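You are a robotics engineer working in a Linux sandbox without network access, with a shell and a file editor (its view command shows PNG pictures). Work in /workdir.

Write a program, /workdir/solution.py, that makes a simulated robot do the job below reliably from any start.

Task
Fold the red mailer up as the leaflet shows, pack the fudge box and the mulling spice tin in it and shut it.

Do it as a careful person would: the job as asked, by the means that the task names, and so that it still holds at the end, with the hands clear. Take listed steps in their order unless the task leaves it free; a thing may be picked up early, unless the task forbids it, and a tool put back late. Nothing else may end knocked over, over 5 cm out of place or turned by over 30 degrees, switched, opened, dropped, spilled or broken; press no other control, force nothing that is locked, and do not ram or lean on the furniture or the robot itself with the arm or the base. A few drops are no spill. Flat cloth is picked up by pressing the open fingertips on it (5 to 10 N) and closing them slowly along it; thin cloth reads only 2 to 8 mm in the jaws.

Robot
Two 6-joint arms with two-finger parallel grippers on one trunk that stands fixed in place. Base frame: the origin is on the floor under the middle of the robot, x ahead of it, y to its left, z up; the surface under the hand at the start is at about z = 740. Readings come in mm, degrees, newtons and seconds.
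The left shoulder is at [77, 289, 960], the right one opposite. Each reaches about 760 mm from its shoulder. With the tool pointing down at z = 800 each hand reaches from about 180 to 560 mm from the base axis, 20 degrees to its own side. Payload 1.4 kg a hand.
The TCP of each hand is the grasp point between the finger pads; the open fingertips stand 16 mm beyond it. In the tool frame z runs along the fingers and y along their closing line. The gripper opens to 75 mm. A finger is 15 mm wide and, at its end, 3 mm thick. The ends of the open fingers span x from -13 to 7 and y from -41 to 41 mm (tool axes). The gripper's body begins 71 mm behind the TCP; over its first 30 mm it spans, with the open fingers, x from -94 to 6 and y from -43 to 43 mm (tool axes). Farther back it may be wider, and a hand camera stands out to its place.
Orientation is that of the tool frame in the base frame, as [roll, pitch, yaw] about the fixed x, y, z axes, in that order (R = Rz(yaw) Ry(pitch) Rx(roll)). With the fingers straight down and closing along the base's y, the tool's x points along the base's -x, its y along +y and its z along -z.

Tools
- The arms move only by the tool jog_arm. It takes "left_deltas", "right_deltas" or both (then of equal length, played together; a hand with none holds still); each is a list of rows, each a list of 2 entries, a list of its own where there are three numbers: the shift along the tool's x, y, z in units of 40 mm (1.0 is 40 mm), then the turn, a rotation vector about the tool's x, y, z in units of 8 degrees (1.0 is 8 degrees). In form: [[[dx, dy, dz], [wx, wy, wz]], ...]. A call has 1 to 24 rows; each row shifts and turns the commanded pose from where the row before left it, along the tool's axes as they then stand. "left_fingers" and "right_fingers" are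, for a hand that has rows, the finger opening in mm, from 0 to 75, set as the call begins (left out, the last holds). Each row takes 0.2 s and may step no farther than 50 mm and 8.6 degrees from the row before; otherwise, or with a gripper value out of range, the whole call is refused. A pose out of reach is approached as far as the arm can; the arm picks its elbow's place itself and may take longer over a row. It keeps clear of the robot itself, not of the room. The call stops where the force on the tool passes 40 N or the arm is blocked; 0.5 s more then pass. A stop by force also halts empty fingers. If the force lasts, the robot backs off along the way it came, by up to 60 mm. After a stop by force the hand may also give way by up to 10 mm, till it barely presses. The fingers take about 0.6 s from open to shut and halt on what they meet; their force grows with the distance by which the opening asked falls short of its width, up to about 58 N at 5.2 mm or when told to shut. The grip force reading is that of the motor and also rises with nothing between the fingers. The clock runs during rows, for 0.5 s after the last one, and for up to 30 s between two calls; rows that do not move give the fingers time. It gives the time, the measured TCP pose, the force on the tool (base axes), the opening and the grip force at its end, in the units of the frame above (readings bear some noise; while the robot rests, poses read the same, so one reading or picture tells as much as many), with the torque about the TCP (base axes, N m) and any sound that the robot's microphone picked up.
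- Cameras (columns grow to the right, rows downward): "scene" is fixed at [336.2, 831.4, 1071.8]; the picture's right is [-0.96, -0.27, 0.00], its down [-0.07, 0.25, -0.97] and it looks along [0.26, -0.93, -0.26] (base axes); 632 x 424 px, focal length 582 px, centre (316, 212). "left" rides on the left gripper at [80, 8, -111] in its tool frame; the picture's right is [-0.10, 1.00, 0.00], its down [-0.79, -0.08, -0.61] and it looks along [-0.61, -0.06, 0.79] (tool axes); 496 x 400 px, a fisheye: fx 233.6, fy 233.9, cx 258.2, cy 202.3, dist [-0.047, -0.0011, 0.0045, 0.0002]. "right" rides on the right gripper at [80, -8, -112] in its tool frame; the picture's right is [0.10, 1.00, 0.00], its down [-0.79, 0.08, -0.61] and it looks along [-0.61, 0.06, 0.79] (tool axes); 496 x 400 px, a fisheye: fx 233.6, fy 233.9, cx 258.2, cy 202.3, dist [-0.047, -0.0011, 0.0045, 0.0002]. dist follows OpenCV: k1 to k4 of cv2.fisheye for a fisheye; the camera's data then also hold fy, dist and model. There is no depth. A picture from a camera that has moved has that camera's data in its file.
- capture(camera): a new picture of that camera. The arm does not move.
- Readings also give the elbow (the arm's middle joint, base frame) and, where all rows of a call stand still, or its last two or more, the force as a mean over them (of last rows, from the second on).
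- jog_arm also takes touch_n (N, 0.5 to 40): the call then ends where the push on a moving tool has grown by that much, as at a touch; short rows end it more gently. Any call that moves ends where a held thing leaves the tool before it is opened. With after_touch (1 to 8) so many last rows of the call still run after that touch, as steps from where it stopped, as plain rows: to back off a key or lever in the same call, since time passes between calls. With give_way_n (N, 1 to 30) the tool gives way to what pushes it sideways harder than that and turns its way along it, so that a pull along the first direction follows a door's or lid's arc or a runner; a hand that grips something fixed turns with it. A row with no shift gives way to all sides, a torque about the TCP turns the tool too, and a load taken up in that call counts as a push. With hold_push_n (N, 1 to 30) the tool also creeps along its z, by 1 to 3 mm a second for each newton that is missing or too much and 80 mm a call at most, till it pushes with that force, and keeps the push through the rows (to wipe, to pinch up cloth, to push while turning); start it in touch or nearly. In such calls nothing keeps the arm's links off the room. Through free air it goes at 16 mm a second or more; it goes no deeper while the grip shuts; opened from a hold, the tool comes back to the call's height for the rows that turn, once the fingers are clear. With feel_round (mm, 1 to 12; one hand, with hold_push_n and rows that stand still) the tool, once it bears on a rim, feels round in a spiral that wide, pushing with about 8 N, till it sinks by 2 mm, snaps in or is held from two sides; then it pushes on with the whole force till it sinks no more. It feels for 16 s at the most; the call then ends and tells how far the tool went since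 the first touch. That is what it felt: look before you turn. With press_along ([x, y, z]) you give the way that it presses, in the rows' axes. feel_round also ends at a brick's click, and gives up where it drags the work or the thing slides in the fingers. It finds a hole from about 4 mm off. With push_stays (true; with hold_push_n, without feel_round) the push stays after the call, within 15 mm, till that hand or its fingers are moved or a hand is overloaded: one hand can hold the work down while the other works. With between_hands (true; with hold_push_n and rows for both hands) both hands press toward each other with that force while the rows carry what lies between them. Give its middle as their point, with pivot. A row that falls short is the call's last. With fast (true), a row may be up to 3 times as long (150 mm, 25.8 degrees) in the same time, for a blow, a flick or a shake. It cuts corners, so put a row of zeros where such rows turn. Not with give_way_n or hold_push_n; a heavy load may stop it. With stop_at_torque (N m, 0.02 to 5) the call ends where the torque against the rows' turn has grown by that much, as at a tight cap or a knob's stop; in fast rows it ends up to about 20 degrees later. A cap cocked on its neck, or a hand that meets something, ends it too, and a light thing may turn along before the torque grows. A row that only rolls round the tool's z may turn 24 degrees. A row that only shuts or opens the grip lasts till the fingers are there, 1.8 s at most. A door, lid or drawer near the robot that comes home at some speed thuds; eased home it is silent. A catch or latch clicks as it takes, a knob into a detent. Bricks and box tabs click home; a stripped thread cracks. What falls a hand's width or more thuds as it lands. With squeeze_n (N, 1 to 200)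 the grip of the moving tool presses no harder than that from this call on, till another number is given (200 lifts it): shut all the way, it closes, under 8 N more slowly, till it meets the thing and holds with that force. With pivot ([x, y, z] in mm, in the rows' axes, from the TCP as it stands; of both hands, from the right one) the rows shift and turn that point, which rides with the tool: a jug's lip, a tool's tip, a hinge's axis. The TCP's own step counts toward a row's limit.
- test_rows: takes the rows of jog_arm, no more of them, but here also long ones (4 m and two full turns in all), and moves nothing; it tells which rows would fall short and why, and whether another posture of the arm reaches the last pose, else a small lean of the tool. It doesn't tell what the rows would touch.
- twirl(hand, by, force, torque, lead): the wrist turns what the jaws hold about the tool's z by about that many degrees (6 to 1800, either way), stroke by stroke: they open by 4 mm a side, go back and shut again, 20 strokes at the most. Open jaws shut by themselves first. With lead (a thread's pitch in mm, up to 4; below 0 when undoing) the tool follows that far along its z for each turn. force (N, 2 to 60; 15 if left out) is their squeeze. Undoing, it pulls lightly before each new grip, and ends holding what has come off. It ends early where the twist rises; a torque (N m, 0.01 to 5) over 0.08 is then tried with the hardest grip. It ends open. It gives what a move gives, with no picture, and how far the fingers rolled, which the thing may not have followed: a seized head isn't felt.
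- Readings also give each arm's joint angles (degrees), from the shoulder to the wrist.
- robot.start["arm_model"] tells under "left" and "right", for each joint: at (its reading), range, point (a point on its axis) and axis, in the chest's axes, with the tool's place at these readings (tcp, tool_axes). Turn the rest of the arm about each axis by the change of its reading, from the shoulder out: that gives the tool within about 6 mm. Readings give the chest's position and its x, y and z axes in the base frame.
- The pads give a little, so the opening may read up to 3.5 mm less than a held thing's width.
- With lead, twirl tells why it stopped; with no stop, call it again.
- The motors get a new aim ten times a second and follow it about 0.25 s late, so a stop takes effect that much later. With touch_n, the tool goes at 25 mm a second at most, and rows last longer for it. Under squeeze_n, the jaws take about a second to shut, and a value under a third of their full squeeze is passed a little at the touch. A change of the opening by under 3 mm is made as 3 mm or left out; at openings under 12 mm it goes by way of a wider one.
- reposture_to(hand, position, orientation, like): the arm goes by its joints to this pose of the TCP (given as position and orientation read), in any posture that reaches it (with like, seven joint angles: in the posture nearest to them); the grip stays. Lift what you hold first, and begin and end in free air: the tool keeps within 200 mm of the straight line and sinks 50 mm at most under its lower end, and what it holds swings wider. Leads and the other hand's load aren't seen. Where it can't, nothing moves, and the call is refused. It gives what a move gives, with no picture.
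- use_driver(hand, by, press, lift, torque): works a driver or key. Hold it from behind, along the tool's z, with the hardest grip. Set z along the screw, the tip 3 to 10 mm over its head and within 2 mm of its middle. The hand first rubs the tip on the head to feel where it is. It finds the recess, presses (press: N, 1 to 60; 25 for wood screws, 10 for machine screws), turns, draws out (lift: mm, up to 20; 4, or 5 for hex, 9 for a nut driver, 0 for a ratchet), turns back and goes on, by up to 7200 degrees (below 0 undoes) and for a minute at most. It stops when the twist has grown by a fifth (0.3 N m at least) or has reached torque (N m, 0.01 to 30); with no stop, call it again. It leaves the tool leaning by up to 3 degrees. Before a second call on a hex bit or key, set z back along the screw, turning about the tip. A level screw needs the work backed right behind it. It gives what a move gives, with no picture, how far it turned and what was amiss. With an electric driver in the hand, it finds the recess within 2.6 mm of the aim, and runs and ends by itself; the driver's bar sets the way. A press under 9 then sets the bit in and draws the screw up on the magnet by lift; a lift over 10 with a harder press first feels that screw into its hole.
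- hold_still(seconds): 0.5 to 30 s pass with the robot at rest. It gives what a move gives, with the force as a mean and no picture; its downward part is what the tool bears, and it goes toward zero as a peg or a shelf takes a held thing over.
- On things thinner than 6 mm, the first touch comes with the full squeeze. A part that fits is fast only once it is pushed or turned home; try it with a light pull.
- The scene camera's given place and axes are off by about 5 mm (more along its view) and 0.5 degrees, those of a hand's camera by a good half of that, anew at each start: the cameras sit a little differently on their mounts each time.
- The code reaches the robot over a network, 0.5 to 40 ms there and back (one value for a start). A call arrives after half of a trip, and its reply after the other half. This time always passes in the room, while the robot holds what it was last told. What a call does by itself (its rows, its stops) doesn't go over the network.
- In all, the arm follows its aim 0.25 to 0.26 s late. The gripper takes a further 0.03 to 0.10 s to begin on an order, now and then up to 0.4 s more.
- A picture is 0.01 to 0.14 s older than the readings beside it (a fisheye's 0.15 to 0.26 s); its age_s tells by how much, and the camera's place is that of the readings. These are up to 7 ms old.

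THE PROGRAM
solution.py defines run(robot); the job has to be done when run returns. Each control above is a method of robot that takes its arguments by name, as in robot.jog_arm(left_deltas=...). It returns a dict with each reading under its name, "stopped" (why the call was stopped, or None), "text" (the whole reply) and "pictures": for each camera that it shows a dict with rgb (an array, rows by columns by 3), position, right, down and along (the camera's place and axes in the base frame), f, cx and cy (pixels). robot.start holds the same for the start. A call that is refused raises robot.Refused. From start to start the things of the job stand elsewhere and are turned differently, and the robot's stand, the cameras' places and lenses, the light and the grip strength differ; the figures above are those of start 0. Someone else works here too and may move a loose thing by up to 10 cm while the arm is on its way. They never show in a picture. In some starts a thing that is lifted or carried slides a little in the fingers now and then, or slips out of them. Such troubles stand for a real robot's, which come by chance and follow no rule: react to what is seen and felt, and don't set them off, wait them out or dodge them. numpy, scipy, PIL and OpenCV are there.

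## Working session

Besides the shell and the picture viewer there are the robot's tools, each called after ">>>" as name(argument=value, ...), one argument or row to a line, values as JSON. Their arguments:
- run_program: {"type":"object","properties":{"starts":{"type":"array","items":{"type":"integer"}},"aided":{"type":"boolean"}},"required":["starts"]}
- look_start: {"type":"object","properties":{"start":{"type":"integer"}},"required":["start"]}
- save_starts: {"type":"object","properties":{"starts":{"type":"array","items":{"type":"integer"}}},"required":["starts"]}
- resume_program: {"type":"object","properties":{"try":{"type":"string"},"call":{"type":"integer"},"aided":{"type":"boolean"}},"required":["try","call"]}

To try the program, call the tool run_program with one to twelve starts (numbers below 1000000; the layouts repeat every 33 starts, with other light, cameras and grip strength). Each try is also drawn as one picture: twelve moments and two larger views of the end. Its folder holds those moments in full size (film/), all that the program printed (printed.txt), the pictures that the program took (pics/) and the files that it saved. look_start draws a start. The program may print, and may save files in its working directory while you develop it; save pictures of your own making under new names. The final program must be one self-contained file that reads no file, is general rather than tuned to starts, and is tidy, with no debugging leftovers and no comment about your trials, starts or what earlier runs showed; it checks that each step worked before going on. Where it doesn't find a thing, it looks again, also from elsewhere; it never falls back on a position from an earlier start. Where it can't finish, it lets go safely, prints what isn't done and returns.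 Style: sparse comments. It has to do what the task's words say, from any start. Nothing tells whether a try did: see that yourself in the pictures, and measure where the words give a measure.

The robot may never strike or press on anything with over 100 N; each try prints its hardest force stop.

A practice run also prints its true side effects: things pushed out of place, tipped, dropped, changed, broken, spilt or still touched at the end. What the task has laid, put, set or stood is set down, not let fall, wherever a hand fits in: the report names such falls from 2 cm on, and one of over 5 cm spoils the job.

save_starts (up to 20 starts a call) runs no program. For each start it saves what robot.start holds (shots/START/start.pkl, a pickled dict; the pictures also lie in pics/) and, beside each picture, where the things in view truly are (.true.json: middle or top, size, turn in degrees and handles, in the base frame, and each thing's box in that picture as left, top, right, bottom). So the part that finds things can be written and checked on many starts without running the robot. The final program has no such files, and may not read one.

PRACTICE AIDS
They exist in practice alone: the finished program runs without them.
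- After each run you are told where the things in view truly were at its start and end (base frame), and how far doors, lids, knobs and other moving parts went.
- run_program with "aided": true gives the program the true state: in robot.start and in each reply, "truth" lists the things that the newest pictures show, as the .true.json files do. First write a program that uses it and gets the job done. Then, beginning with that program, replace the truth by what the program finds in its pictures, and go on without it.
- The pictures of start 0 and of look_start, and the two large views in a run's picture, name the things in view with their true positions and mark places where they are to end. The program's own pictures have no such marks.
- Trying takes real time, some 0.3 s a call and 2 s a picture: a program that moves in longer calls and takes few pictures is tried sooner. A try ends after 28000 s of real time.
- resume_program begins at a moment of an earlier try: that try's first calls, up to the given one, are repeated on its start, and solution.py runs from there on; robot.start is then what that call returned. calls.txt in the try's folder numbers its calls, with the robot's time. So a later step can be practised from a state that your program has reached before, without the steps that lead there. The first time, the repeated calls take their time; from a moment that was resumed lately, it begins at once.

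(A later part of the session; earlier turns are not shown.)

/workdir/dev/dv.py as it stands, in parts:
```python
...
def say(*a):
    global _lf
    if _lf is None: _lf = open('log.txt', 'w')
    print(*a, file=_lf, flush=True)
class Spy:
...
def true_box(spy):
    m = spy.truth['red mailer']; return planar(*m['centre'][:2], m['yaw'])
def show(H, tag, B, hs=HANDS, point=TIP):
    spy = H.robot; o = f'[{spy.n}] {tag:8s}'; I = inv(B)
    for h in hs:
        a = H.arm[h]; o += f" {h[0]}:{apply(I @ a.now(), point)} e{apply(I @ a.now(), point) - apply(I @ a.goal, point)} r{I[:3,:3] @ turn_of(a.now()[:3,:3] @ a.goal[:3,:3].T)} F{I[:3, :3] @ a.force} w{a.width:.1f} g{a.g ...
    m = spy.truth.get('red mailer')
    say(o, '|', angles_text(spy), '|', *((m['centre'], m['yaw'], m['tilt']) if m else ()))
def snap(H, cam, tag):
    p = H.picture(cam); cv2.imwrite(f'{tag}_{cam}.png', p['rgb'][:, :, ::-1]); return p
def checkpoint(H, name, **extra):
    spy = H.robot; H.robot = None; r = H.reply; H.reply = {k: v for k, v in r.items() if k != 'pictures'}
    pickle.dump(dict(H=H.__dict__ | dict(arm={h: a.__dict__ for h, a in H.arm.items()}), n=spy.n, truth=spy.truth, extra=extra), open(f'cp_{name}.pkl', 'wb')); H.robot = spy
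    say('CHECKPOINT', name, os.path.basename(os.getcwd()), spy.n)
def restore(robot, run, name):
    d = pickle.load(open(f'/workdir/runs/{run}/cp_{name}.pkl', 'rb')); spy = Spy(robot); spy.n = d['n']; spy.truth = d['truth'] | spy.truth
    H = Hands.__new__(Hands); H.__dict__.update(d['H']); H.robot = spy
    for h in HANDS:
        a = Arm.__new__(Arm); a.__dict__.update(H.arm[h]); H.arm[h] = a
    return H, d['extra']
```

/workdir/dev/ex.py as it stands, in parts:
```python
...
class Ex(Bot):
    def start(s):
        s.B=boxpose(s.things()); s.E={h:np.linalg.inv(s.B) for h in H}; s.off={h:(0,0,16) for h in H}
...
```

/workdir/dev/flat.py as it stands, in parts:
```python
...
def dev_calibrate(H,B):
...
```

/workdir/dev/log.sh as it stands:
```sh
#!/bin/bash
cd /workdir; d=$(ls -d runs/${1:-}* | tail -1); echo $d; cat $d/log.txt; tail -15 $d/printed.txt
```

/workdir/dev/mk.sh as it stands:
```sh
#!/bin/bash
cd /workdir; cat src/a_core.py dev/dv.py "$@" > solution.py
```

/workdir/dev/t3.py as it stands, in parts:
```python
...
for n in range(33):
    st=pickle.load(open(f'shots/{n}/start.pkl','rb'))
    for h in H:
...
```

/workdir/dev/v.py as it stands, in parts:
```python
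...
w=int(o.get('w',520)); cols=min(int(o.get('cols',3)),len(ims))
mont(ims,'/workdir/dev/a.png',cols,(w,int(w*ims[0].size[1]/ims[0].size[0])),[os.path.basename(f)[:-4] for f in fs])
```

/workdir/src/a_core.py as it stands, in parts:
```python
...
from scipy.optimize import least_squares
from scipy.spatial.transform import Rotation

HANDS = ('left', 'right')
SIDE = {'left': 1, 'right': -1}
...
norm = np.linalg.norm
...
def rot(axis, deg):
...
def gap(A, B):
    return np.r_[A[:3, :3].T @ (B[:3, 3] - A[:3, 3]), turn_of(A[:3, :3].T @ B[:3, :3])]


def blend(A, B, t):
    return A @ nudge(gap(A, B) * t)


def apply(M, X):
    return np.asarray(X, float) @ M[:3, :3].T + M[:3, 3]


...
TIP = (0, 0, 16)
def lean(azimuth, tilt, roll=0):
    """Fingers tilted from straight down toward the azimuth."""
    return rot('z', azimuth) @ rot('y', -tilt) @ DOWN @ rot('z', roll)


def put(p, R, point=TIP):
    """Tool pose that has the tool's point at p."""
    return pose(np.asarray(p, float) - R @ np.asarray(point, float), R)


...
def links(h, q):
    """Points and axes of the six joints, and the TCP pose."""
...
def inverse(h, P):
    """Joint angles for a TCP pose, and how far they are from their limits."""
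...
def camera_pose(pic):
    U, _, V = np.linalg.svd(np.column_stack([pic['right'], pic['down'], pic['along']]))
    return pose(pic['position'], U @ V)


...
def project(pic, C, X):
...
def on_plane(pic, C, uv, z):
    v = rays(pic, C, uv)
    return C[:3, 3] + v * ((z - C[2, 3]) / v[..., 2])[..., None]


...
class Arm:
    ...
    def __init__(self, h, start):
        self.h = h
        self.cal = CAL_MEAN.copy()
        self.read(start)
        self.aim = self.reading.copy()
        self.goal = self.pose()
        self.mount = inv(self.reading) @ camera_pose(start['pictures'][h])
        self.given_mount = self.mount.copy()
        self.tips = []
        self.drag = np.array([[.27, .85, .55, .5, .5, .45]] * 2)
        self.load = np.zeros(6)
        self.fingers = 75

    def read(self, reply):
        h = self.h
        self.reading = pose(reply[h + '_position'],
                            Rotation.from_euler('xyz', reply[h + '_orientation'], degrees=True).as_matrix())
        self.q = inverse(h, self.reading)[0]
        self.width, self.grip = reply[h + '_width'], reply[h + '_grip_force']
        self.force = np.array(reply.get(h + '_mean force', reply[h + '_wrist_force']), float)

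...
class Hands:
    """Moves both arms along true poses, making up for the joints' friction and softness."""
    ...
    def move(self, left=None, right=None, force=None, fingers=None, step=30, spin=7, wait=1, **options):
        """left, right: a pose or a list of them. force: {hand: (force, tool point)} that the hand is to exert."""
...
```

```bash
cd /workdir; cat > dev/e4.py <<'E'
def run(robot):
    H,x=restore(robot,'019_start13','up'); B=x['B']; h='left'; arm=H.arm[h]; spy=H.robot
    R0=lean(0,0,0); sg=np.sign(R0[1,1]); X=-65
    Rr=lean(170,35,0); q=np.array([60,10,3.])
    H.move(right=B@put([60,35,33],Rr)); H.move(right=B@put(q+[0,0,30],Rr),fingers={'right':70})
    H.move(right=B@put(q+[0,0,0],Rr),step=10); H.move(right=B@put(q,Rr),force={'right':([0,0,-20],TIP)}); show(H,'hold',B,['right'])
    R=rot('x',30)@R0; near=(0,-12.5*sg,16)
    A=lambda t,r:B@put([X,-56.5-r*np.cos(np.radians(t)),1.5+r*np.sin(np.radians(t))],R,near)
    H.move(left=A(40,110),fingers={h:25}); H.move(left=A(5,72)); H.move(left=A(8,55),step=8); show(H,'under',B,[h],near); t0=8
    for end in (60,80,100,120,140,160,172):
        H.move(left=[A(t,46) for t in np.arange(t0,end,8)]+[A(end,46)],force={h:(B[:3,:3]@[0,3*np.sin(np.radians(end)),3*np.cos(np.radians(end))],near)},wait=3); show(H,f'to{end}',B,[h],near)
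        t0=max(8,end*.35-10)
        H.move(left=[A(t,46) for t in np.arange(end,t0,-8)]+[A(t0,46)]); show(H,f'back',B,[h],near)
    H.robot.hold_still(seconds=30); show(H,'30s',B,[h])
    H.robot.hold_still(seconds=30); show(H,'30s',B,[h])
    snap(H,'scene','f')
E
dev/mk.sh dev/flat.py dev/e4.py
```

```text
(no output)
```

>>> resume_program(
  try="019_start13",
  call=49,
  aided=true,
)

```text
start 13: the program ran to its end; ended at 207 s after 24 calls; force stops 0; side effects: gift box is still touched; picture: runs/022_start13/film.png
truly, at the start (base frame, mm): red mailer middle [406.0, 78.0, 741.0], turned -74.0 degrees; fudge box middle [277.0, 409.0, 749.0], turned -10.0 degrees; red mailer inside top [410.0, 79.0, 743.0], turned -74.0 degrees; mulling spice tin middle [468.0, -221.0, 749.0], turned 7.0 degrees; red mailer left inner wall middle [351.0, 264.0, 741.0], turned to 0.0 degrees (shut 90.0, open 0.0); red mailer right front ear middle [356.0, -57.0, 741.0], turned to -0.0 degrees (shut 90.0, open 0.0); red mailer left wall top middle [361.0, 232.0, 741.0], turned to 0.0 degrees (shut 90.0, open 0.0); red mailer left outer wall middle [371.0, 198.0, 741.0], turned to -0.0 degrees (shut 90.0, open 0.0); red mailer right outer wall middle [442.0, -42.0, 741.0], turned to -0.0 degrees (shut 90.0, open 0.0); red mailer front wall middle [322.0, 53.0, 741.0], turned to 0.0 degrees (shut 90.0, open 0.0); red mailer right wall top middle [452.0, -75.0, 741.0], turned to 0.0 degrees (shut 90.0, open 0.0); red mailer left back ear middle [457.0, 213.0, 741.0], turned to 0.0 degrees (shut 90.0, open 0.0); red mailer left front ear middle [291.0, 164.0, 741.0], turned to -0.0 degrees (shut 90.0, open 0.0); red mailer right inner wall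 middle [461.0, -108.0, 741.0], turned to 0.0 degrees (shut 90.0, open 0.0); red mailer left lid wing middle [544.0, 229.0, 741.0], turned to 0.0 degrees (shut 90.0, open 0.0); red mailer right back ear middle [522.0, -7.0, 741.0], turned to 0.0 degrees (shut 90.0, open 0.0)
truly, at the end (base frame, mm): red mailer middle [413.0, 82.0, 741.0], turned -77.0 degrees; fudge box middle [277.0, 409.0, 749.0], turned -10.0 degrees; red mailer inside top [417.0, 83.0, 743.0], turned -77.0 degrees; mulling spice tin middle [468.0, -221.0, 749.0], turned 7.0 degrees; red mailer right outer wall middle [442.0, -39.0, 742.0], turned to 0.1 degrees (shut 90.0, open 0.0); red mailer front wall middle [337.0, 64.0, 764.0], turned to 46.0 degrees (shut 90.0, open 0.0); red mailer left front ear middle [311.0, 176.0, 763.0], turned to 0.0 degrees (shut 90.0, open 0.0); red mailer right wall top middle [450.0, -73.0, 742.0], turned to -0.0 degrees (shut 90.0, open 0.0); red mailer right back ear middle [524.0, -9.0, 742.0], turned to 0.3 degrees (shut 90.0, open 0.0); red mailer right front ear middle [364.0, -48.0, 763.0], turned to -1.4 degrees (shut 90.0, open 0.0); red mailer back wall middle [499.0, 103.0, 741.0], turned to 0.0 degrees (shut 90.0, open 0.0); red mailer right inner wall middle [458.0, -106.0, 742.0], turned to -0.0 degrees (shut 90.0, open 0.0); red mailer left outer wall middle [384.0, 204.0, 742.0], turned to 0.1 degrees (shut 90.0, open 0.0); red mailer left wall top middle [376.0, 238.0, 742.0], turned to -0.0 degrees (shut 90.0, open 0.0); red mailer right lid wing middle [608.0, 21.0, 742.0], turned to 0.2 degrees (shut 90.0, open 0.0); red mailer left inner wall middle [368.0, 271.0, 742.0], turned to -0.0 degrees (shut 90.0, open 0.0)
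truly, parts that move: red mailer left inner wall turns from 90 (shut) to 0 (open) degrees: 0 at the start, 0 to 0 on the way, -0 at the end; red mailer right front ear turns from 90 (shut) to 0 (open) degrees: -0 at the start, -1.5 to -0 on the way, -1.4 at the end; red mailer left wall top turns from 90 (shut) to 0 (open) degrees: 0 at the start, 0 to 0 on the way, -0 at the end; red mailer left outer wall turns from 90 (shut) to 0 (open) degrees: -0 at the start, -0 to 0.1 on the way, 0.1 at the end; red mailer right outer wall turns from 90 (shut) to 0 (open) degrees: -0 at the start, -0 to 0.2 on the way, 0.1 at the end; red mailer front wall turns from 90 (shut) to 0 (open) degrees: 0 at the start, 0 to 87.5 on the way, 46 at the end; red mailer right wall top turns from 90 (shut) to 0 (open) degrees: 0 at the start, 0 to 0 on the way, -0 at the end; red mailer left back ear turns from 90 (shut) to 0 (open) degrees: 0 at the start, 0 to 0.1 on the way, 0.1 at the end
```

```bash
cd /workdir; dev/log.sh
```

```text
runs/022_start13
[53] hold     r:[60.4 12.6 11.2] e[0.4 2.6 8.2] r[ 0.2 -0.2  0. ] F[ 1.4 -4.3 26.7] w69.8 g0 | F=23 | [404.0, 79.0, 741.0] -73.0 0
[56] under    l:[ -63.6 -111.     9. ] e[ 1.4 -0.1 -0.2] r[-1.  -0.6 -0.2] F[0.5 0.  0.4] w24.2 g0 | F=17 | [404.0, 79.0, 741.0] -73.0 0
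[57] to60     l:[-65.7 -79.2  38.1] e[-0.7  0.3 -3.2] r[-0.6  0.1 -0.2] F[ 0.  -1.9 -4.3] w24.2 g2 | F=57 | [405.0, 79.0, 742.0] -73.0 0
[58] back     l:[ -64.  -103.2    8.8] e[ 1.  -1.5 -1.4] r[-1.2 -0.3 -0. ] F[0.1 0.2 0.6] w24.2 g0 | F=27 | [405.0, 79.0, 741.0] -73.0 0
[59] to80     l:[-67.  -71.2  40. ] e[-2.  -6.7 -6.8] r[-2.   0.2  0. ] F[-0.5 -4.5 -2.1] w24.6 g2 | F=64 | [405.0, 79.0, 742.0] -73.0 0
[60] back     l:[ -65.3 -101.3   14.1] e[-0.3 -1.1 -1.6] r[-0.7 -0.2  0. ] F[0.8 0.5 1.3] w24.2 g0 | F=31 | [405.0, 79.0, 741.0] -73.0 0
[61] to100    l:[-68.  -58.4  40.8] e[-3.  -9.9 -6. ] r[-2.9  0.6 -0.3] F[-1.2 -5.1  1.3] w24.2 g1 | F=81 | [405.0, 79.0, 741.0] -73.0 0
[62] back     l:[-66.2 -98.9  19.6] e[-1.2 -0.7 -1.3] r[-0.3  0.5  0.3] F[ 0.3 -0.6  0.1] w24.2 g0 | F=40 | [405.0, 79.0, 741.0] -73.0 0
[63] to120    l:[-69.1 -51.4  36.3] e[ -4.1 -17.9  -5. ] r[-4.2  1.1 -1.4] F[-1.8 -9.4  4.5] w24.2 g0 | F=88 rfe=-2 | [406.0, 80.0, 741.0] -74.0 0
[64] back     l:[-64.3 -95.4  26.2] e[0.7 0.1 0.3] r[-0.1 -0.  -0.2] F[-0.3  0.7  0.7] w24.2 g0 | F=46 rfe=-2 | [407.0, 80.0, 741.0] -74.0 0
[65] to140    l:[-75.8 -44.4  18.3] e[-10.8 -23.2 -12.7] r[-6.4  2.2 -1.3] F[-0.4 -7.   2. ] w24.6 g2 | F=76 rfe=-1 | [412.0, 82.0, 741.0] -76.0 0
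[66] back     l:[-64.4 -93.8  28.6] e[ 0.6 -1.6 -1.9] r[-0.4 -0.2 -0.2] F[-0.   0.3  0.7] w24.2 g0 | F=46 rfe=-1 | [412.0, 82.0, 741.0] -76.0 0
[67] to160    l:[-76.5 -40.6   2.4] e[-11.5 -27.4 -14.8] r[-7.2  2.  -0.7] F[-0.6 -6.2  2.4] w24.6 g2 | F=66 rfe=-1 | [412.0, 82.0, 741.0] -76.0 0
[68] back     l:[-62.8 -89.2  34.5] e[ 2.2 -0.7 -0.1] r[-0.6 -0.3 -0.1] F[-0.6  0.4  0.1] w24.2 g0 | F=46 rfe=-1 | [413.0, 82.0, 741.0] -76.0 0
[69] to172    l:[-76.6 -39.9   1.8] e[-11.6 -29.   -6.1] r[-6.9  2.1 -1. ] F[-1.4 -9.2 10.9] w24.2 g3 | F=66 rfe=-1 | [413.0, 82.0, 741.0] -76.0 0
[70] back     l:[-63.5 -87.8  35.3] e[ 1.5 -1.8 -1.5] r[-0.6 -0.3 -0.1] F[ 0.8 -0.1  0.4] w24.2 g0 | F=46 rfe=-1 | [413.0, 82.0, 741.0] -77.0 0
[71] 30s      l:[-63.5 -76.9  41.4] e[ 1.5 -1.8 -1.7] r[-0.6 -0.3 -0.1] F[ 0.8 -0.1  0.4] w24.2 g0 | F=46 rfe=-1 | [413.0, 82.0, 741.0] -77.0 0
[72] 30s      l:[-63.5 -76.9  41.4] e[ 1.5 -1.8 -1.7] r[-0.6 -0.3 -0.1] F[ 0.8 -0.1  0.4] w24.2 g0 | F=46 rfe=-1 | [413.0, 82.0, 741.0] -77.0 0
```

```bash
cd /workdir
cat > dev/t6.py <<'E'
exec(open('/workdir/src/a_core.py').read())
import pickle,sys
tiles=[]
for n in map(int,sys.argv[1:]):
    st=pickle.load(open(f'shots/{n}/start.pkl','rb')); p=st['pictures']['scene']; C=camera_pose(p)
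    im=np.ascontiguousarray((255*(p['rgb'][:,:,::-1]/255.)**.6).astype(np.uint8))
    x0,x1,y,z0,z1=-100,130,380,830,893
    def line(a,b,c):
        X=np.linspace(a,b,30); Y=(X-C[:3,3])@C[:3,2]; u=project(p,C,X[Y>50]).astype(np.int32)
        if len(u)>1: cv2.polylines(im,[u],False,c,1)
    for z in (z0,z1):
        line([x1,-y,z],[x1,y,z],(0,255,0)); line([x0,y,z],[x1,y,z],(0,255,0)); line([x0,-y,z],[x1,-y,z],(0,255,0))
    cv2.putText(im,str(n),(5,20),0,.7,(0,255,255),2); tiles.append(im); print(n,C[:3,3].round(),p['f'])
rows=[np.hstack(tiles[i:i+2]) for i in range(0,len(tiles),2)]; cv2.imwrite('dev/a.png',np.vstack(rows))
E
python3 dev/t6.py 13 8 2 3 5 7
```

```text
13 [  52.  917. 1147.] 556.5
8 [  -8.  842. 1053.] 582.5
2 [ -25. 1214. 1248.] 582.5
3 [  55.  868. 1053.] 582.5
5 [ 136. -104. 1820.] 518.5
7 [ 112.  823. 1096.] 582.5
```

View /workdir/dev/a.png

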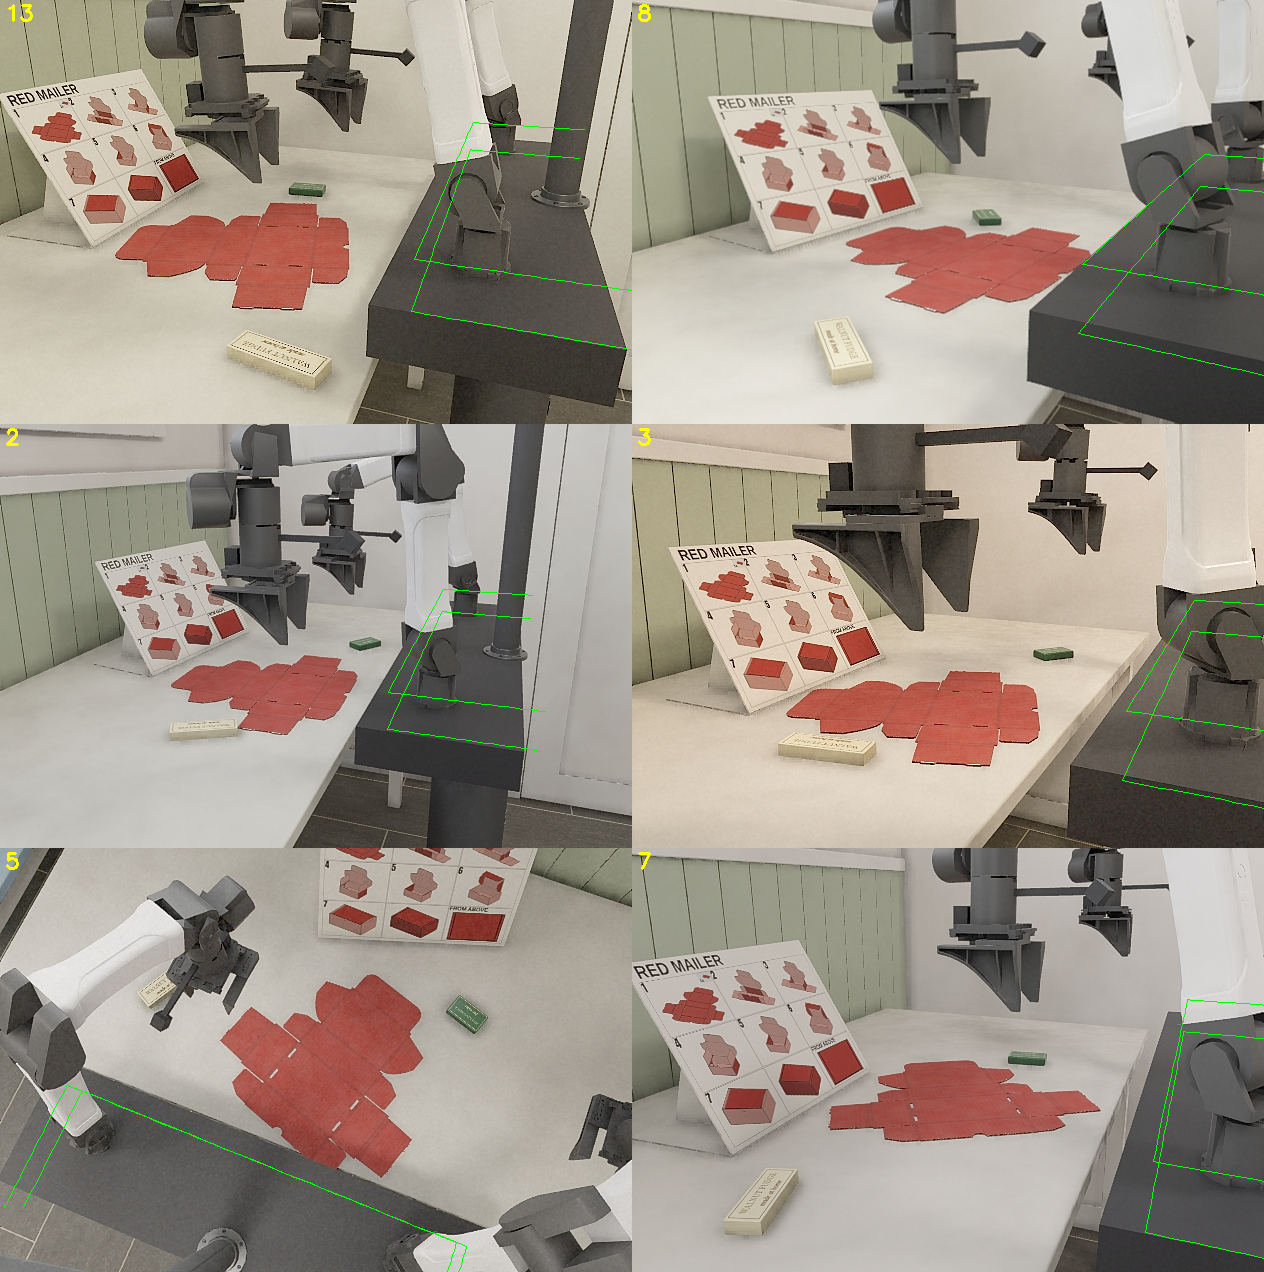

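```bash
cd /workdir; cat > dev/t7.py <<'E'
exec(open('/workdir/src/a_core.py').read())
import pickle,sys,json
np.set_printoptions(precision=1,suppress=True)
P={n:pickle.load(open(f'shots/{n}/start.pkl','rb'))['pictures']['scene'] for n in range(33)}
def tri(obs):
    f=lambda X:np.concatenate([project(P[n],camera_pose(P[n]),X)-u for n,u in obs.items()])
    o=least_squares(f,[150,400,850]); print(o.x,o.fun)
tri({13:(369,308),8:(397,313),2:(355,306),3:(438,341)})
tri({13:(367,356),8:(396,381),2:(355,340)})
print(on_plane(P[5],camera_pose(P[5]),np.array([[60,1070-848],[440,1222-848],[220,1250-848]]),870))
print(on_plane(P[13],camera_pose(P[13]),np.array([[560,200],[625,350]]),870))
tiles=[]
for n in range(33):
    p=P[n]; gy,gx=np.meshgrid(np.arange(600,-600,-4.),np.arange(1000,40,-4.))
    u=project(p,camera_pose(p),np.stack([gx,gy,gx*0+740],-1)).astype(np.float32)
    im=cv2.remap(p['rgb'][:,:,::-1].copy(),u[...,0],u[...,1],cv2.INTER_LINEAR)
    for x in (200,400,600,800): cv2.line(im,(0,(1000-x)//4),(8,(1000-x)//4),(0,255,0)); cv2.line(im,(146,(1000-x)//4),(154,(1000-x)//4),(0,255,0))
    cv2.putText(im,str(n),(5,18),0,.6,(0,255,255),2); tiles.append(im)
tiles+=[tiles[0]*0]*3
cv2.imwrite('dev/a.png',np.vstack([np.hstack(tiles[i:i+6]) for i in range(0,36,6)]))
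E
python3 dev/t7.py
```

```text
[170.3 403.9 844.5] [ 1.5 -3.7 -3.7  4.7  3.9 -6.5 -0.1  1.5]
[177.8 377.9 764.2] [ 0.3 -3.1 -1.9  4.3  2.3 -3.5]
[[ 150.5  418.1  870. ]
 [ 152.1 -330.6  870. ]
 [ -31.6    9.6  870. ]]
[[-32.8  52.3 870. ]
 [-63.1 450.2 870. ]]
```

View /workdir/dev/a.png

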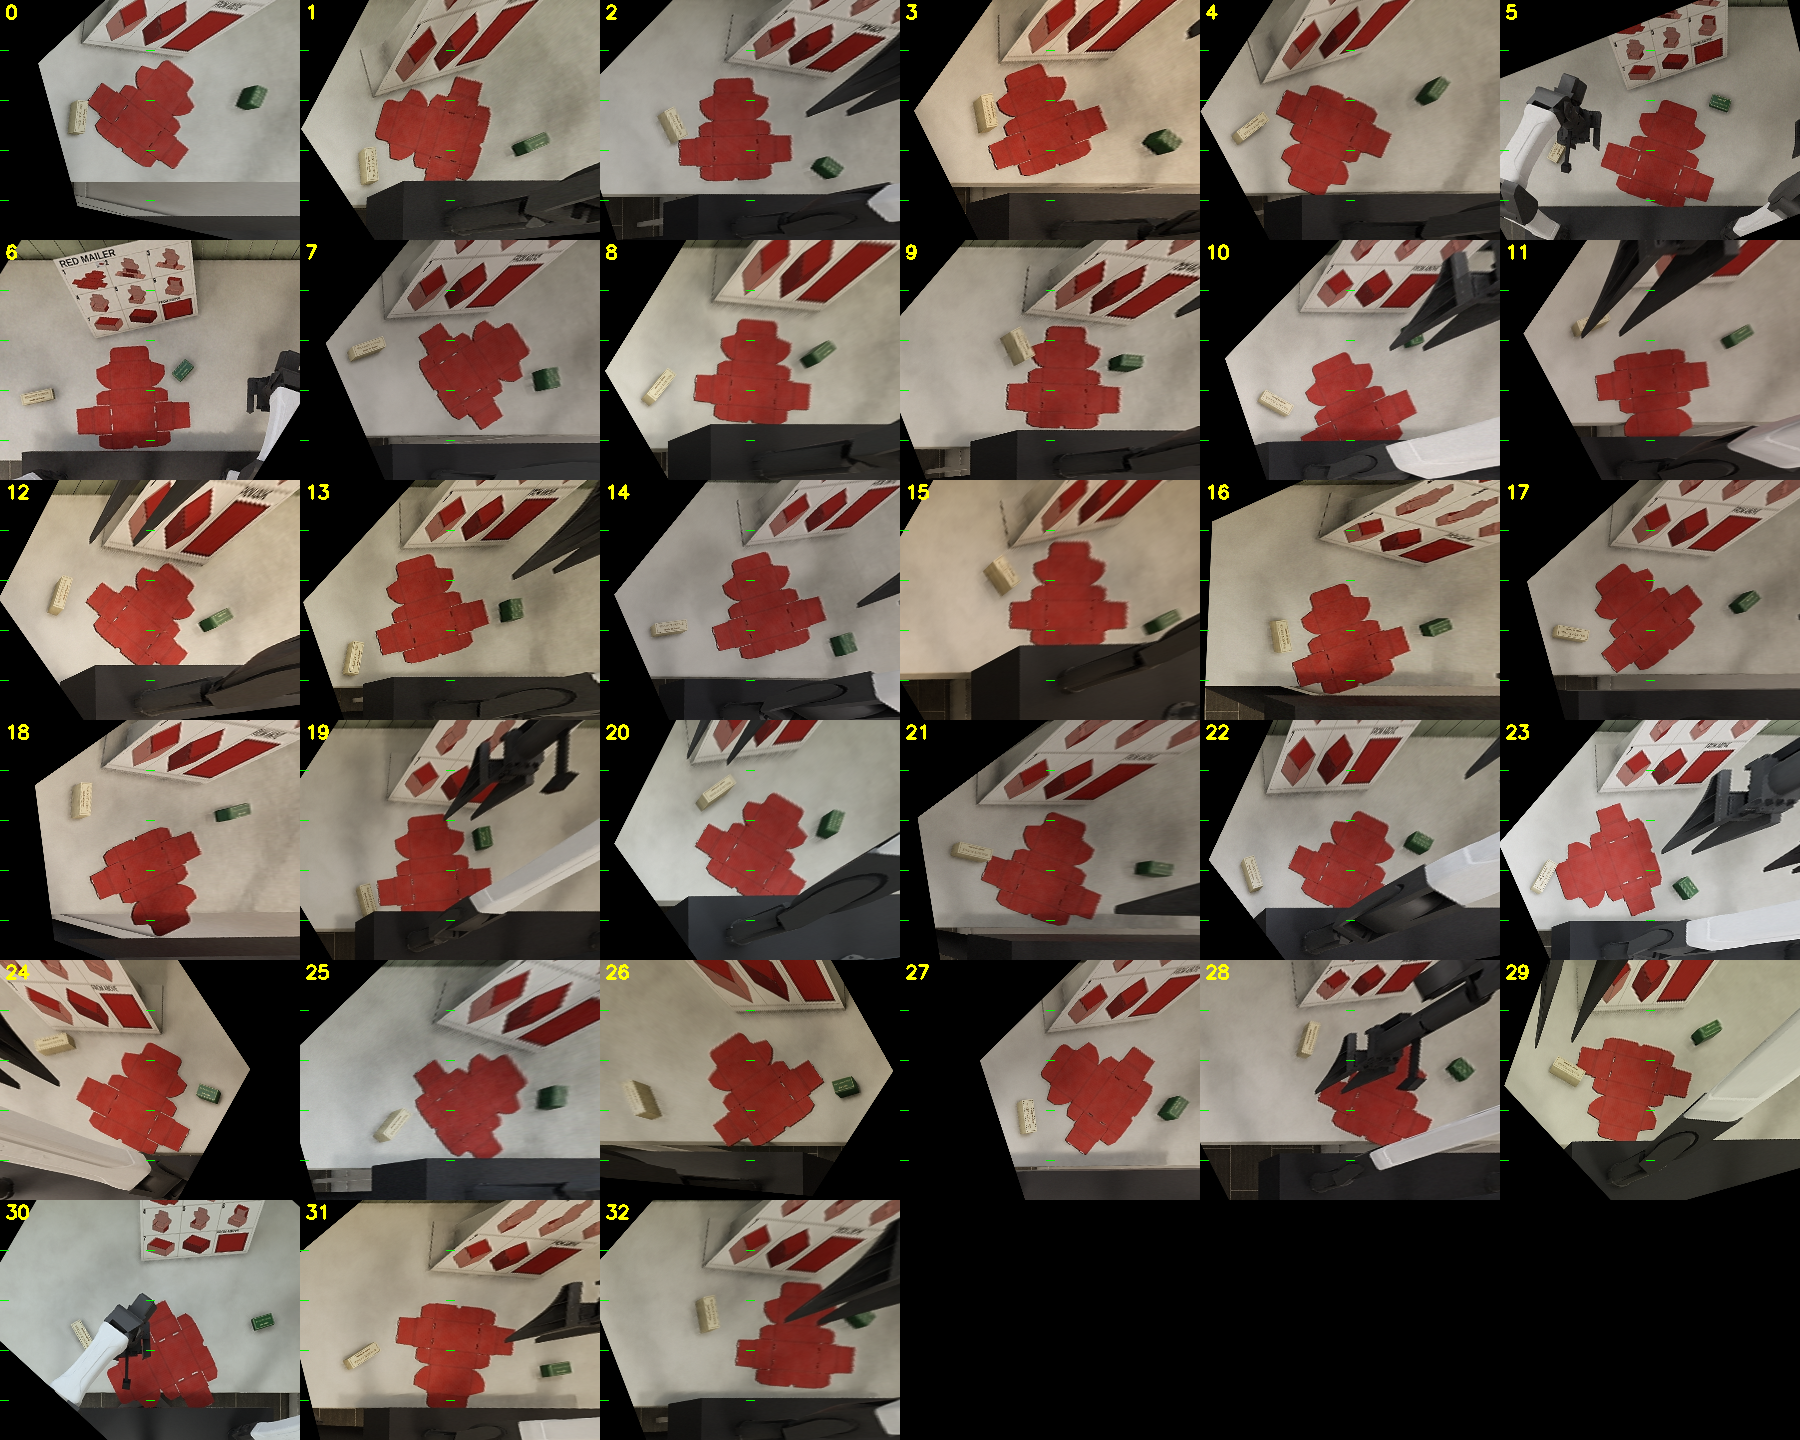

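```bash
cd /workdir
cat > src/b_shapes.py <<'E'


# ---------------------------------------------------------------- the robot's bulk

def hull(points):
    h = ConvexHull(points)
    return np.asarray(points, float)[h.vertices], np.unique(h.equations.round(6), axis=0)


def block(lo, hi):
    return [[x, y, z] for x in (lo[0], hi[0]) for y in (lo[1], hi[1]) for z in (lo[2], hi[2])]


def prism(x, z0, z1, r):
    return [[x + r * np.cos(a), r * np.sin(a), z] for a in np.arange(8) * np.pi / 4 for z in (z0, z1)]


FINGER = np.array([[x, y, z] for x, z, t in ((6, 16, 3), (-6, 16, 3), (-20, 0, 5), (-45, -28, 8), (6, -45, 23), (6, -60, 23),
                                             (-45, -60, 23)) for y in (0, t)], float)
FINGER_HULLS = {s: hull(FINGER * [1, s, 1]) for s in (-1, 1)}
BODY_HULLS = [hull(p) for p in (
    block((-94, -43, -90), (6, 43, -60)), block((-97, -43, -60), (-45, 43, -48)), prism(-44, -90, -195, 31),
    block((-15, -14, -126), (75, 14, -112)), block((72, -22, -135), (104, 22, -103)))]


def hand_hulls(opening):
    parts = []
    for s, (corners, planes) in FINGER_HULLS.items():
        shift = np.array([0, s * opening / 2, 0])
        parts.append((corners + shift, np.c_[planes[:, :3], planes[:, 3] - planes[:, :3] @ shift]))
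    return parts + BODY_HULLS


def arm_balls(h, q, opening):
    """Centres and radii of balls that cover the arm, from the shoulder out."""
    points, axes, P = links(h, q)
    out = -SIDE[h] * axes[4]
    along = lambda a, b, n, r: np.c_[np.linspace(a, b, n), np.full(n, r)]
    w = opening / 2
    hand = np.array([[-44, 0, -166, 33], [-44, 0, -135, 31], [-44, 0, -105, 31], [10, 0, -119, 12], [35, 0, -119, 12],
                     [60, 0, -119, 12], [88, 0, -119, 22]]
                    + [[x, y, -75, 30] for x in (-18, -70) for y in (-22, 22)]
                    + [[x, s * (w + y), z, r] for s in (-1, 1)
                       for x, y, z, r in ((-10, 8, -42, 20), (-40, 5, -45, 18), (-8, 3, -14, 15), (0, 2, 8, 8))], float)
    hand[:, :3] = apply(P, hand[:, :3])
    return np.r_[along(points[1], points[2], 6, 42), along(points[2], points[3], 7, 36),
                 along(points[3] + 45 * out, points[4] + 78 * out, 3, 35), hand]


def ball_gap(a, b):
    return (norm(a[:, None, :3] - b[None, :, :3], axis=2) - a[:, None, 3] - b[None, :, 3]).min()


def stand_gap(balls):
    """Room to the robot's own platform and pole."""
    b = balls[9:]
    d = np.maximum(np.abs(b[:, :3] - [30, 0, 812]) - [138, 405, 48], 0)
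    return min((norm(d, axis=1) - b[:, 3]).min(), (np.hypot(b[:, 0] + 32, b[:, 1]) - b[:, 3] - 35).min())
E
sed -i 's/^from scipy.spatial.transform import Rotation/from scipy.spatial import ConvexHull\nfrom scipy.spatial.transform import Rotation/' src/a_core.py
cat > dev/mk.sh <<'E'
#!/bin/bash
cd /workdir; cat src/*.py dev/dv.py "$@" > solution.py
E
cat > dev/e5.py <<'E'
def run(robot):
    H=Hands(Spy(robot)); B=true_box(H.robot)
    dev_calibrate(H,B); checkpoint(H,'cal',B=B)
    rng=np.random.default_rng(0); D=[]
    while len(D)<260:
        tg={}; solo=len(D)%4==0
        for h in HANDS:
            s=SIDE[h]
            for _ in range(100):
                P=put([rng.uniform(200,330) if solo else rng.uniform(300,480),s*(rng.uniform(150,300) if solo else rng.uniform(-60,110)),rng.uniform(745,840)],lean(-s*rng.uniform(-20,130),rng.uniform(0,55),rng.uniform(-180,180)))
                if min(inverse(h,blend(H.arm[h].aim,P,t))[1] for t in np.linspace(0,1,12))>2: break
            tg[h]=P
        ps={h:[blend(H.arm[h].aim,tg[h],t) for t in np.linspace(0,1,25)] for h in HANDS}
        bl={h:[arm_balls(h,inverse(h,P)[0],75) for P in ps[h]] for h in HANDS}
        g=[ball_gap(a,b) for a,b in zip(bl['left'],bl['right'])]; sg=[min(stand_gap(a),stand_gap(b)) for a,b in zip(bl['left'],bl['right'])]
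        if (solo and min(sg)>0) or (not solo and (min(g)>10 or min(sg)<25)): continue
        rows={h+'_deltas':[[(gap(a,b)[:3]/40).tolist(),(gap(a,b)[3:]/8).tolist()] for a,b in zip(ps[h][:-1],ps[h][1:])] for h in HANDS}
        try: r=robot.test_rows(**rows)
        except robot.Refused as e: say('refused',e); continue
        D.append((ps,r['text']))
        if len(D)<4: say(r['text'][:900],np.array(g),np.array(sg))
    pickle.dump(D,open('tr.pkl','wb'))
E
dev/mk.sh dev/flat.py dev/e5.py
```

```text
(no output)
```

>>> run_program(
  starts=[2],
  aided=true,
)

```text
start 2: the program ran to its end; ended at 69 s after 293 calls; force stops 0; side effects: none; picture: runs/023_start2/film.png
truly, at the start (base frame, mm): red mailer middle [394.0, 55.0, 741.0], turned -88.0 degrees; fudge box middle [485.0, 322.0, 749.0], turned 28.0 degrees; red mailer inside top [398.0, 55.0, 743.0], turned -88.0 degrees; mulling spice tin middle [320.0, -296.0, 749.0], turned -126.0 degrees; red mailer right front ear middle [312.0, -63.0, 741.0], turned to -0.0 degrees (shut 90.0, open 0.0); red mailer right inner wall middle [402.0, -139.0, 741.0], turned to 0.0 degrees (shut 90.0, open 0.0); red mailer right wall top middle [401.0, -105.0, 741.0], turned to 0.0 degrees (shut 90.0, open 0.0); red mailer right outer wall middle [399.0, -70.0, 741.0], turned to -0.0 degrees (shut 90.0, open 0.0); red mailer front wall middle [306.0, 51.0, 741.0], turned to 0.0 degrees (shut 90.0, open 0.0); red mailer right back ear middle [485.0, -56.0, 741.0], turned to 0.0 degrees (shut 90.0, open 0.0); red mailer back wall middle [482.0, 59.0, 741.0], turned to -0.0 degrees (shut 90.0, open 0.0); red mailer right lid wing middle [573.0, -43.0, 741.0], turned to 0.0 degrees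 (shut 90.0, open 0.0); red mailer left front ear middle [303.0, 166.0, 741.0], turned to -0.0 degrees (shut 90.0, open 0.0); red mailer left outer wall middle [389.0, 180.0, 741.0], turned to -0.0 degrees (shut 90.0, open 0.0); red mailer lid middle [568.0, 62.0, 741.0], turned to -0.0 degrees (shut 90.0, open 0.0); red mailer left inner wall middle [386.0, 249.0, 741.0], turned to 0.0 degrees (shut 90.0, open 0.0)
truly, at the end (base frame, mm): red mailer middle [394.0, 55.0, 741.0], turned -88.0 degrees; fudge box middle [485.0, 322.0, 749.0], turned 28.0 degrees; red mailer inside top [398.0, 55.0, 743.0], turned -88.0 degrees; mulling spice tin middle [320.0, -296.0, 749.0], turned -126.0 degrees; red mailer left inner wall middle [386.0, 249.0, 741.0], turned to 0.0 degrees (shut 90.0, open 0.0); red mailer left wall top middle [388.0, 215.0, 741.0], turned to 0.0 degrees (shut 90.0, open 0.0); red mailer left front ear middle [303.0, 166.0, 741.0], turned to -0.0 degrees (shut 90.0, open 0.0); red mailer left outer wall middle [389.0, 180.0, 741.0], turned to -0.0 degrees (shut 90.0, open 0.0); red mailer right inner wall middle [402.0, -139.0, 741.0], turned to 0.0 degrees (shut 90.0, open 0.0); red mailer left back ear middle [476.0, 173.0, 741.0], turned to 0.0 degrees (shut 90.0, open 0.0); red mailer right wall top middle [401.0, -105.0, 741.0], turned to 0.0 degrees (shut 90.0, open 0.0); red mailer right front ear middle [312.0, -63.0, 741.0], turned to -0.0 degrees (shut 90.0, open 0.0); red mailer front wall middle [306.0, 51.0, 741.0], turned to 0.0 degrees (shut 90.0, open 0.0); red mailer right outer wall middle [399.0, -70.0, 741.0], turned to -0.0 degrees (shut 90.0, open 0.0); red mailer left lid wing middle [564.0, 167.0, 741.0], turned to 0.0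 degrees (shut 90.0, open 0.0); red mailer back wall middle [482.0, 59.0, 741.0], turned to -0.0 degrees (shut 90.0, open 0.0)
truly, parts that move: red mailer right front ear turns from 90 (shut) to 0 (open) degrees: -0 at the start, -0 to -0 on the way, -0 at the end; red mailer right inner wall turns from 90 (shut) to 0 (open) degrees: 0 at the start, 0 to 0 on the way, 0 at the end; red mailer right wall top turns from 90 (shut) to 0 (open) degrees: 0 at the start, 0 to 0 on the way, 0 at the end; red mailer right outer wall turns from 90 (shut) to 0 (open) degrees: -0 at the start, -0 to -0 on the way, -0 at the end; red mailer front wall turns from 90 (shut) to 0 (open) degrees: 0 at the start, 0 to 0 on the way, 0 at the end; red mailer right back ear turns from 90 (shut) to 0 (open) degrees: 0 at the start, 0 to 0 on the way, 0 at the end; red mailer back wall turns from 90 (shut) to 0 (open) degrees: -0 at the start, -0 to -0 on the way, -0 at the end; red mailer right lid wing turns from 90 (shut) to 0 (open) degrees: 0 at the start, 0 to 0 on the way, 0 at the end
```

```bash
cd /workdir; dev/log.sh | cut -c1-1000
```

```text
runs/023_start2
left 186 0.52 pred err [-5.  -1.1 -2.4] fit 0.1 track [-2.2  5.1 -3.6]
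left 194 0.37 pred err [ 1.6 -0.1 -0.8] fit 0.4 track [-0.8 -0.3 -0.9]
left 198 0.51 pred err [-1.4  0.6 -0.1] fit 0.65 track [-2.3  2.6 -2.7]
left 155 0.57 pred err [-0.5 -0.5 -0.6] fit 0.59 track [-0.   0.8 -1.2]
left 170 0.39 pred err [-2.2  0.2 -0.8] fit 0.69 track [ 2.4 -0.5  0.5]
left 145 0.32 pred err [ 0.8  0.3 -0.2] fit 0.64 track [-3.8  1.2 -3.9]
left 130 0.44 pred err [-0.9  2.8  0.5] fit 0.72 track [2.1 0.9 3.5]
[ 0.2 -0.   0.5  1.7 -0.   1.2  0.1  0.   0.1  0.1  0.  -0.3 11.3  0.7 -1.8  0.3 -1.2 -0.   0.1  0.1  0.   0.3  0.5  0.3  0.1 -0.   0.   0.2  0.1  0.1] [[-2.4 -2.3 -2.5 -2.5 -4.1 -2.7 -2.5]
 [ 0.9  0.9  0.9  0.8  0.   0.9  0.9]
 [-2.3 -2.6 -2.5 -2.5 -0.2 -2.1 -2.5]] [[0.3 0.8 0.8 0.5 0.5 0.2]
 [0.4 0.8 0.4 0.5 0.5 0.4]]
right 187 0.4 pred err [-2.5 -2.2 -0.2] fit 0.05 track [-2.4  3.6  0.4]
right 189 0.39 pred err [-2.3 -1.4 -0.5] fit 0.52 track [-1.6  1.2 -2.8]
right 197 0.47 pred err [ 0.4  0.1 -0.9] fit 0.66 track [1.  0.8 0.2]
right 160 0.51 pred err [ 1.  -1.2 -0.5] fit 0.62 track [-0.7 -0.1 -0.7]
right 174 0.34 pred err [ 1.6  0.4 -0.6] fit 0.64 track [-1.5 -1.8  0.2]
right 133 0.4 pred err [0.4 1.1 0.1] fit 0.61 track [1.2 2.1 0.4]
right 127 0.68 pred err [1.  3.1 1.6] fit 0.78 track [ 0.6  0.9 -0.2]
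[-0.  -0.2  0.1 -0.1  0.7  1.1 -0.2 -0.1 -0.2 -0.1  0.1  0.5 -1.3  4.1 -1.9 -0.1 -1.  -0.   0.1  0.1  0.   0.3  0.5  0.3  0.1 -0.   0.   0.1  0.1  0.1] [[ 0.3  0.6  0.2  0.4  0.3  0.3  0.3 -0.3]
 [-0.4 -0.4 -0.5 -0.3 -0.3 -0.3 -0.3 -0.3]
 [ 0.5  0.1  0.5  0.3  0.4  0.5  0.2  0.4]] [[0.4 1.  0.9 0.3 0.6 0.4]
 [0.3 0.8 0.7 0.5 0.6 0.4]]
CHECKPOINT cal 023_start2 33
left hand would fall short: row 21, 22, 23, 24 (row 21: the arm would meet the robot's body; short by 11.0 mm and 6.0 degrees; no clear posture reaches the last pose from here; it does with the tool turned by [13.0, 20.0, 18.0] degrees about the base axes) [523.6 524.7 526.1 524.6 523.1 521.5 519.9 518.1 503.4 488.3 474.5 460.4 446.8 434.3 421.8 410.4 400.3 387.3 375.6 365.2 356.2 348.5 342.1 336.8 332.5] [114.1 105.8  97.8  90.2  83.2  76.9  71.5  67.2  63.3  55.9  47.6  40.2  34.3  30.   27.3  25.   22.   17.7  14.5   5.8  -7.1 -18.3 -26.3 -35.  -35. ]
left hand would fall short: row 22 (row 22: the arm would meet the other arm; short by 11.0 mm and 1.0 degrees; another posture of the arm reaches the last pose)
right hand would fall short: row 22 (row 22: the arm would meet the other arm; short by 11.0 mm and 0.0 degrees; another posture of the arm reaches the last pose) [523.6 522.8 522.2 521.5 510.  477.3 444.6 412.1 379.8 347.5 315.4 283.4 251.5 219.8 188.2 156.9 125.9  95.3  63.8  32.7   2.5 -21.  -23.4 -34.4 -47.4] [114.1 113.  110.9 109.4 108.2 107.4 107.  107.1 107.6 108.6 109.9 109.5 103.6  98.1  93.   88.5  84.6  81.3  78.8  77.1  76.2  76.2  77.2  79.   81.6]
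left hand would fall short: row 23, 24 (row 23: the arm would meet the other arm; short by 5.0 mm and 0.0 degrees; another posture of the arm reaches the last pose)
right hand would fall short: row 24 (row 24: the arm would meet the other arm; short by 12.0 mm and 1.0 degrees; another posture of the arm reaches the last pose) [523.6 522.1 521.1 520.2 517.4 486.4 455.4 424.6 393.8 363.2 332.7 302.3 272.2 242.4 212.9 183.9 154.8 125.6  97.4  70.2  46.7  26.9   8.1  -0.9 -25.3] [114.1 115.1 114.8 115.  115.4 116.1 117.  118.2 119.6 114.2 107.9 102.2  97.5  93.7  91.1  89.7  89.6  90.8  93.3  97.1 102.1 108.1 114.5 121.  127.3]
```

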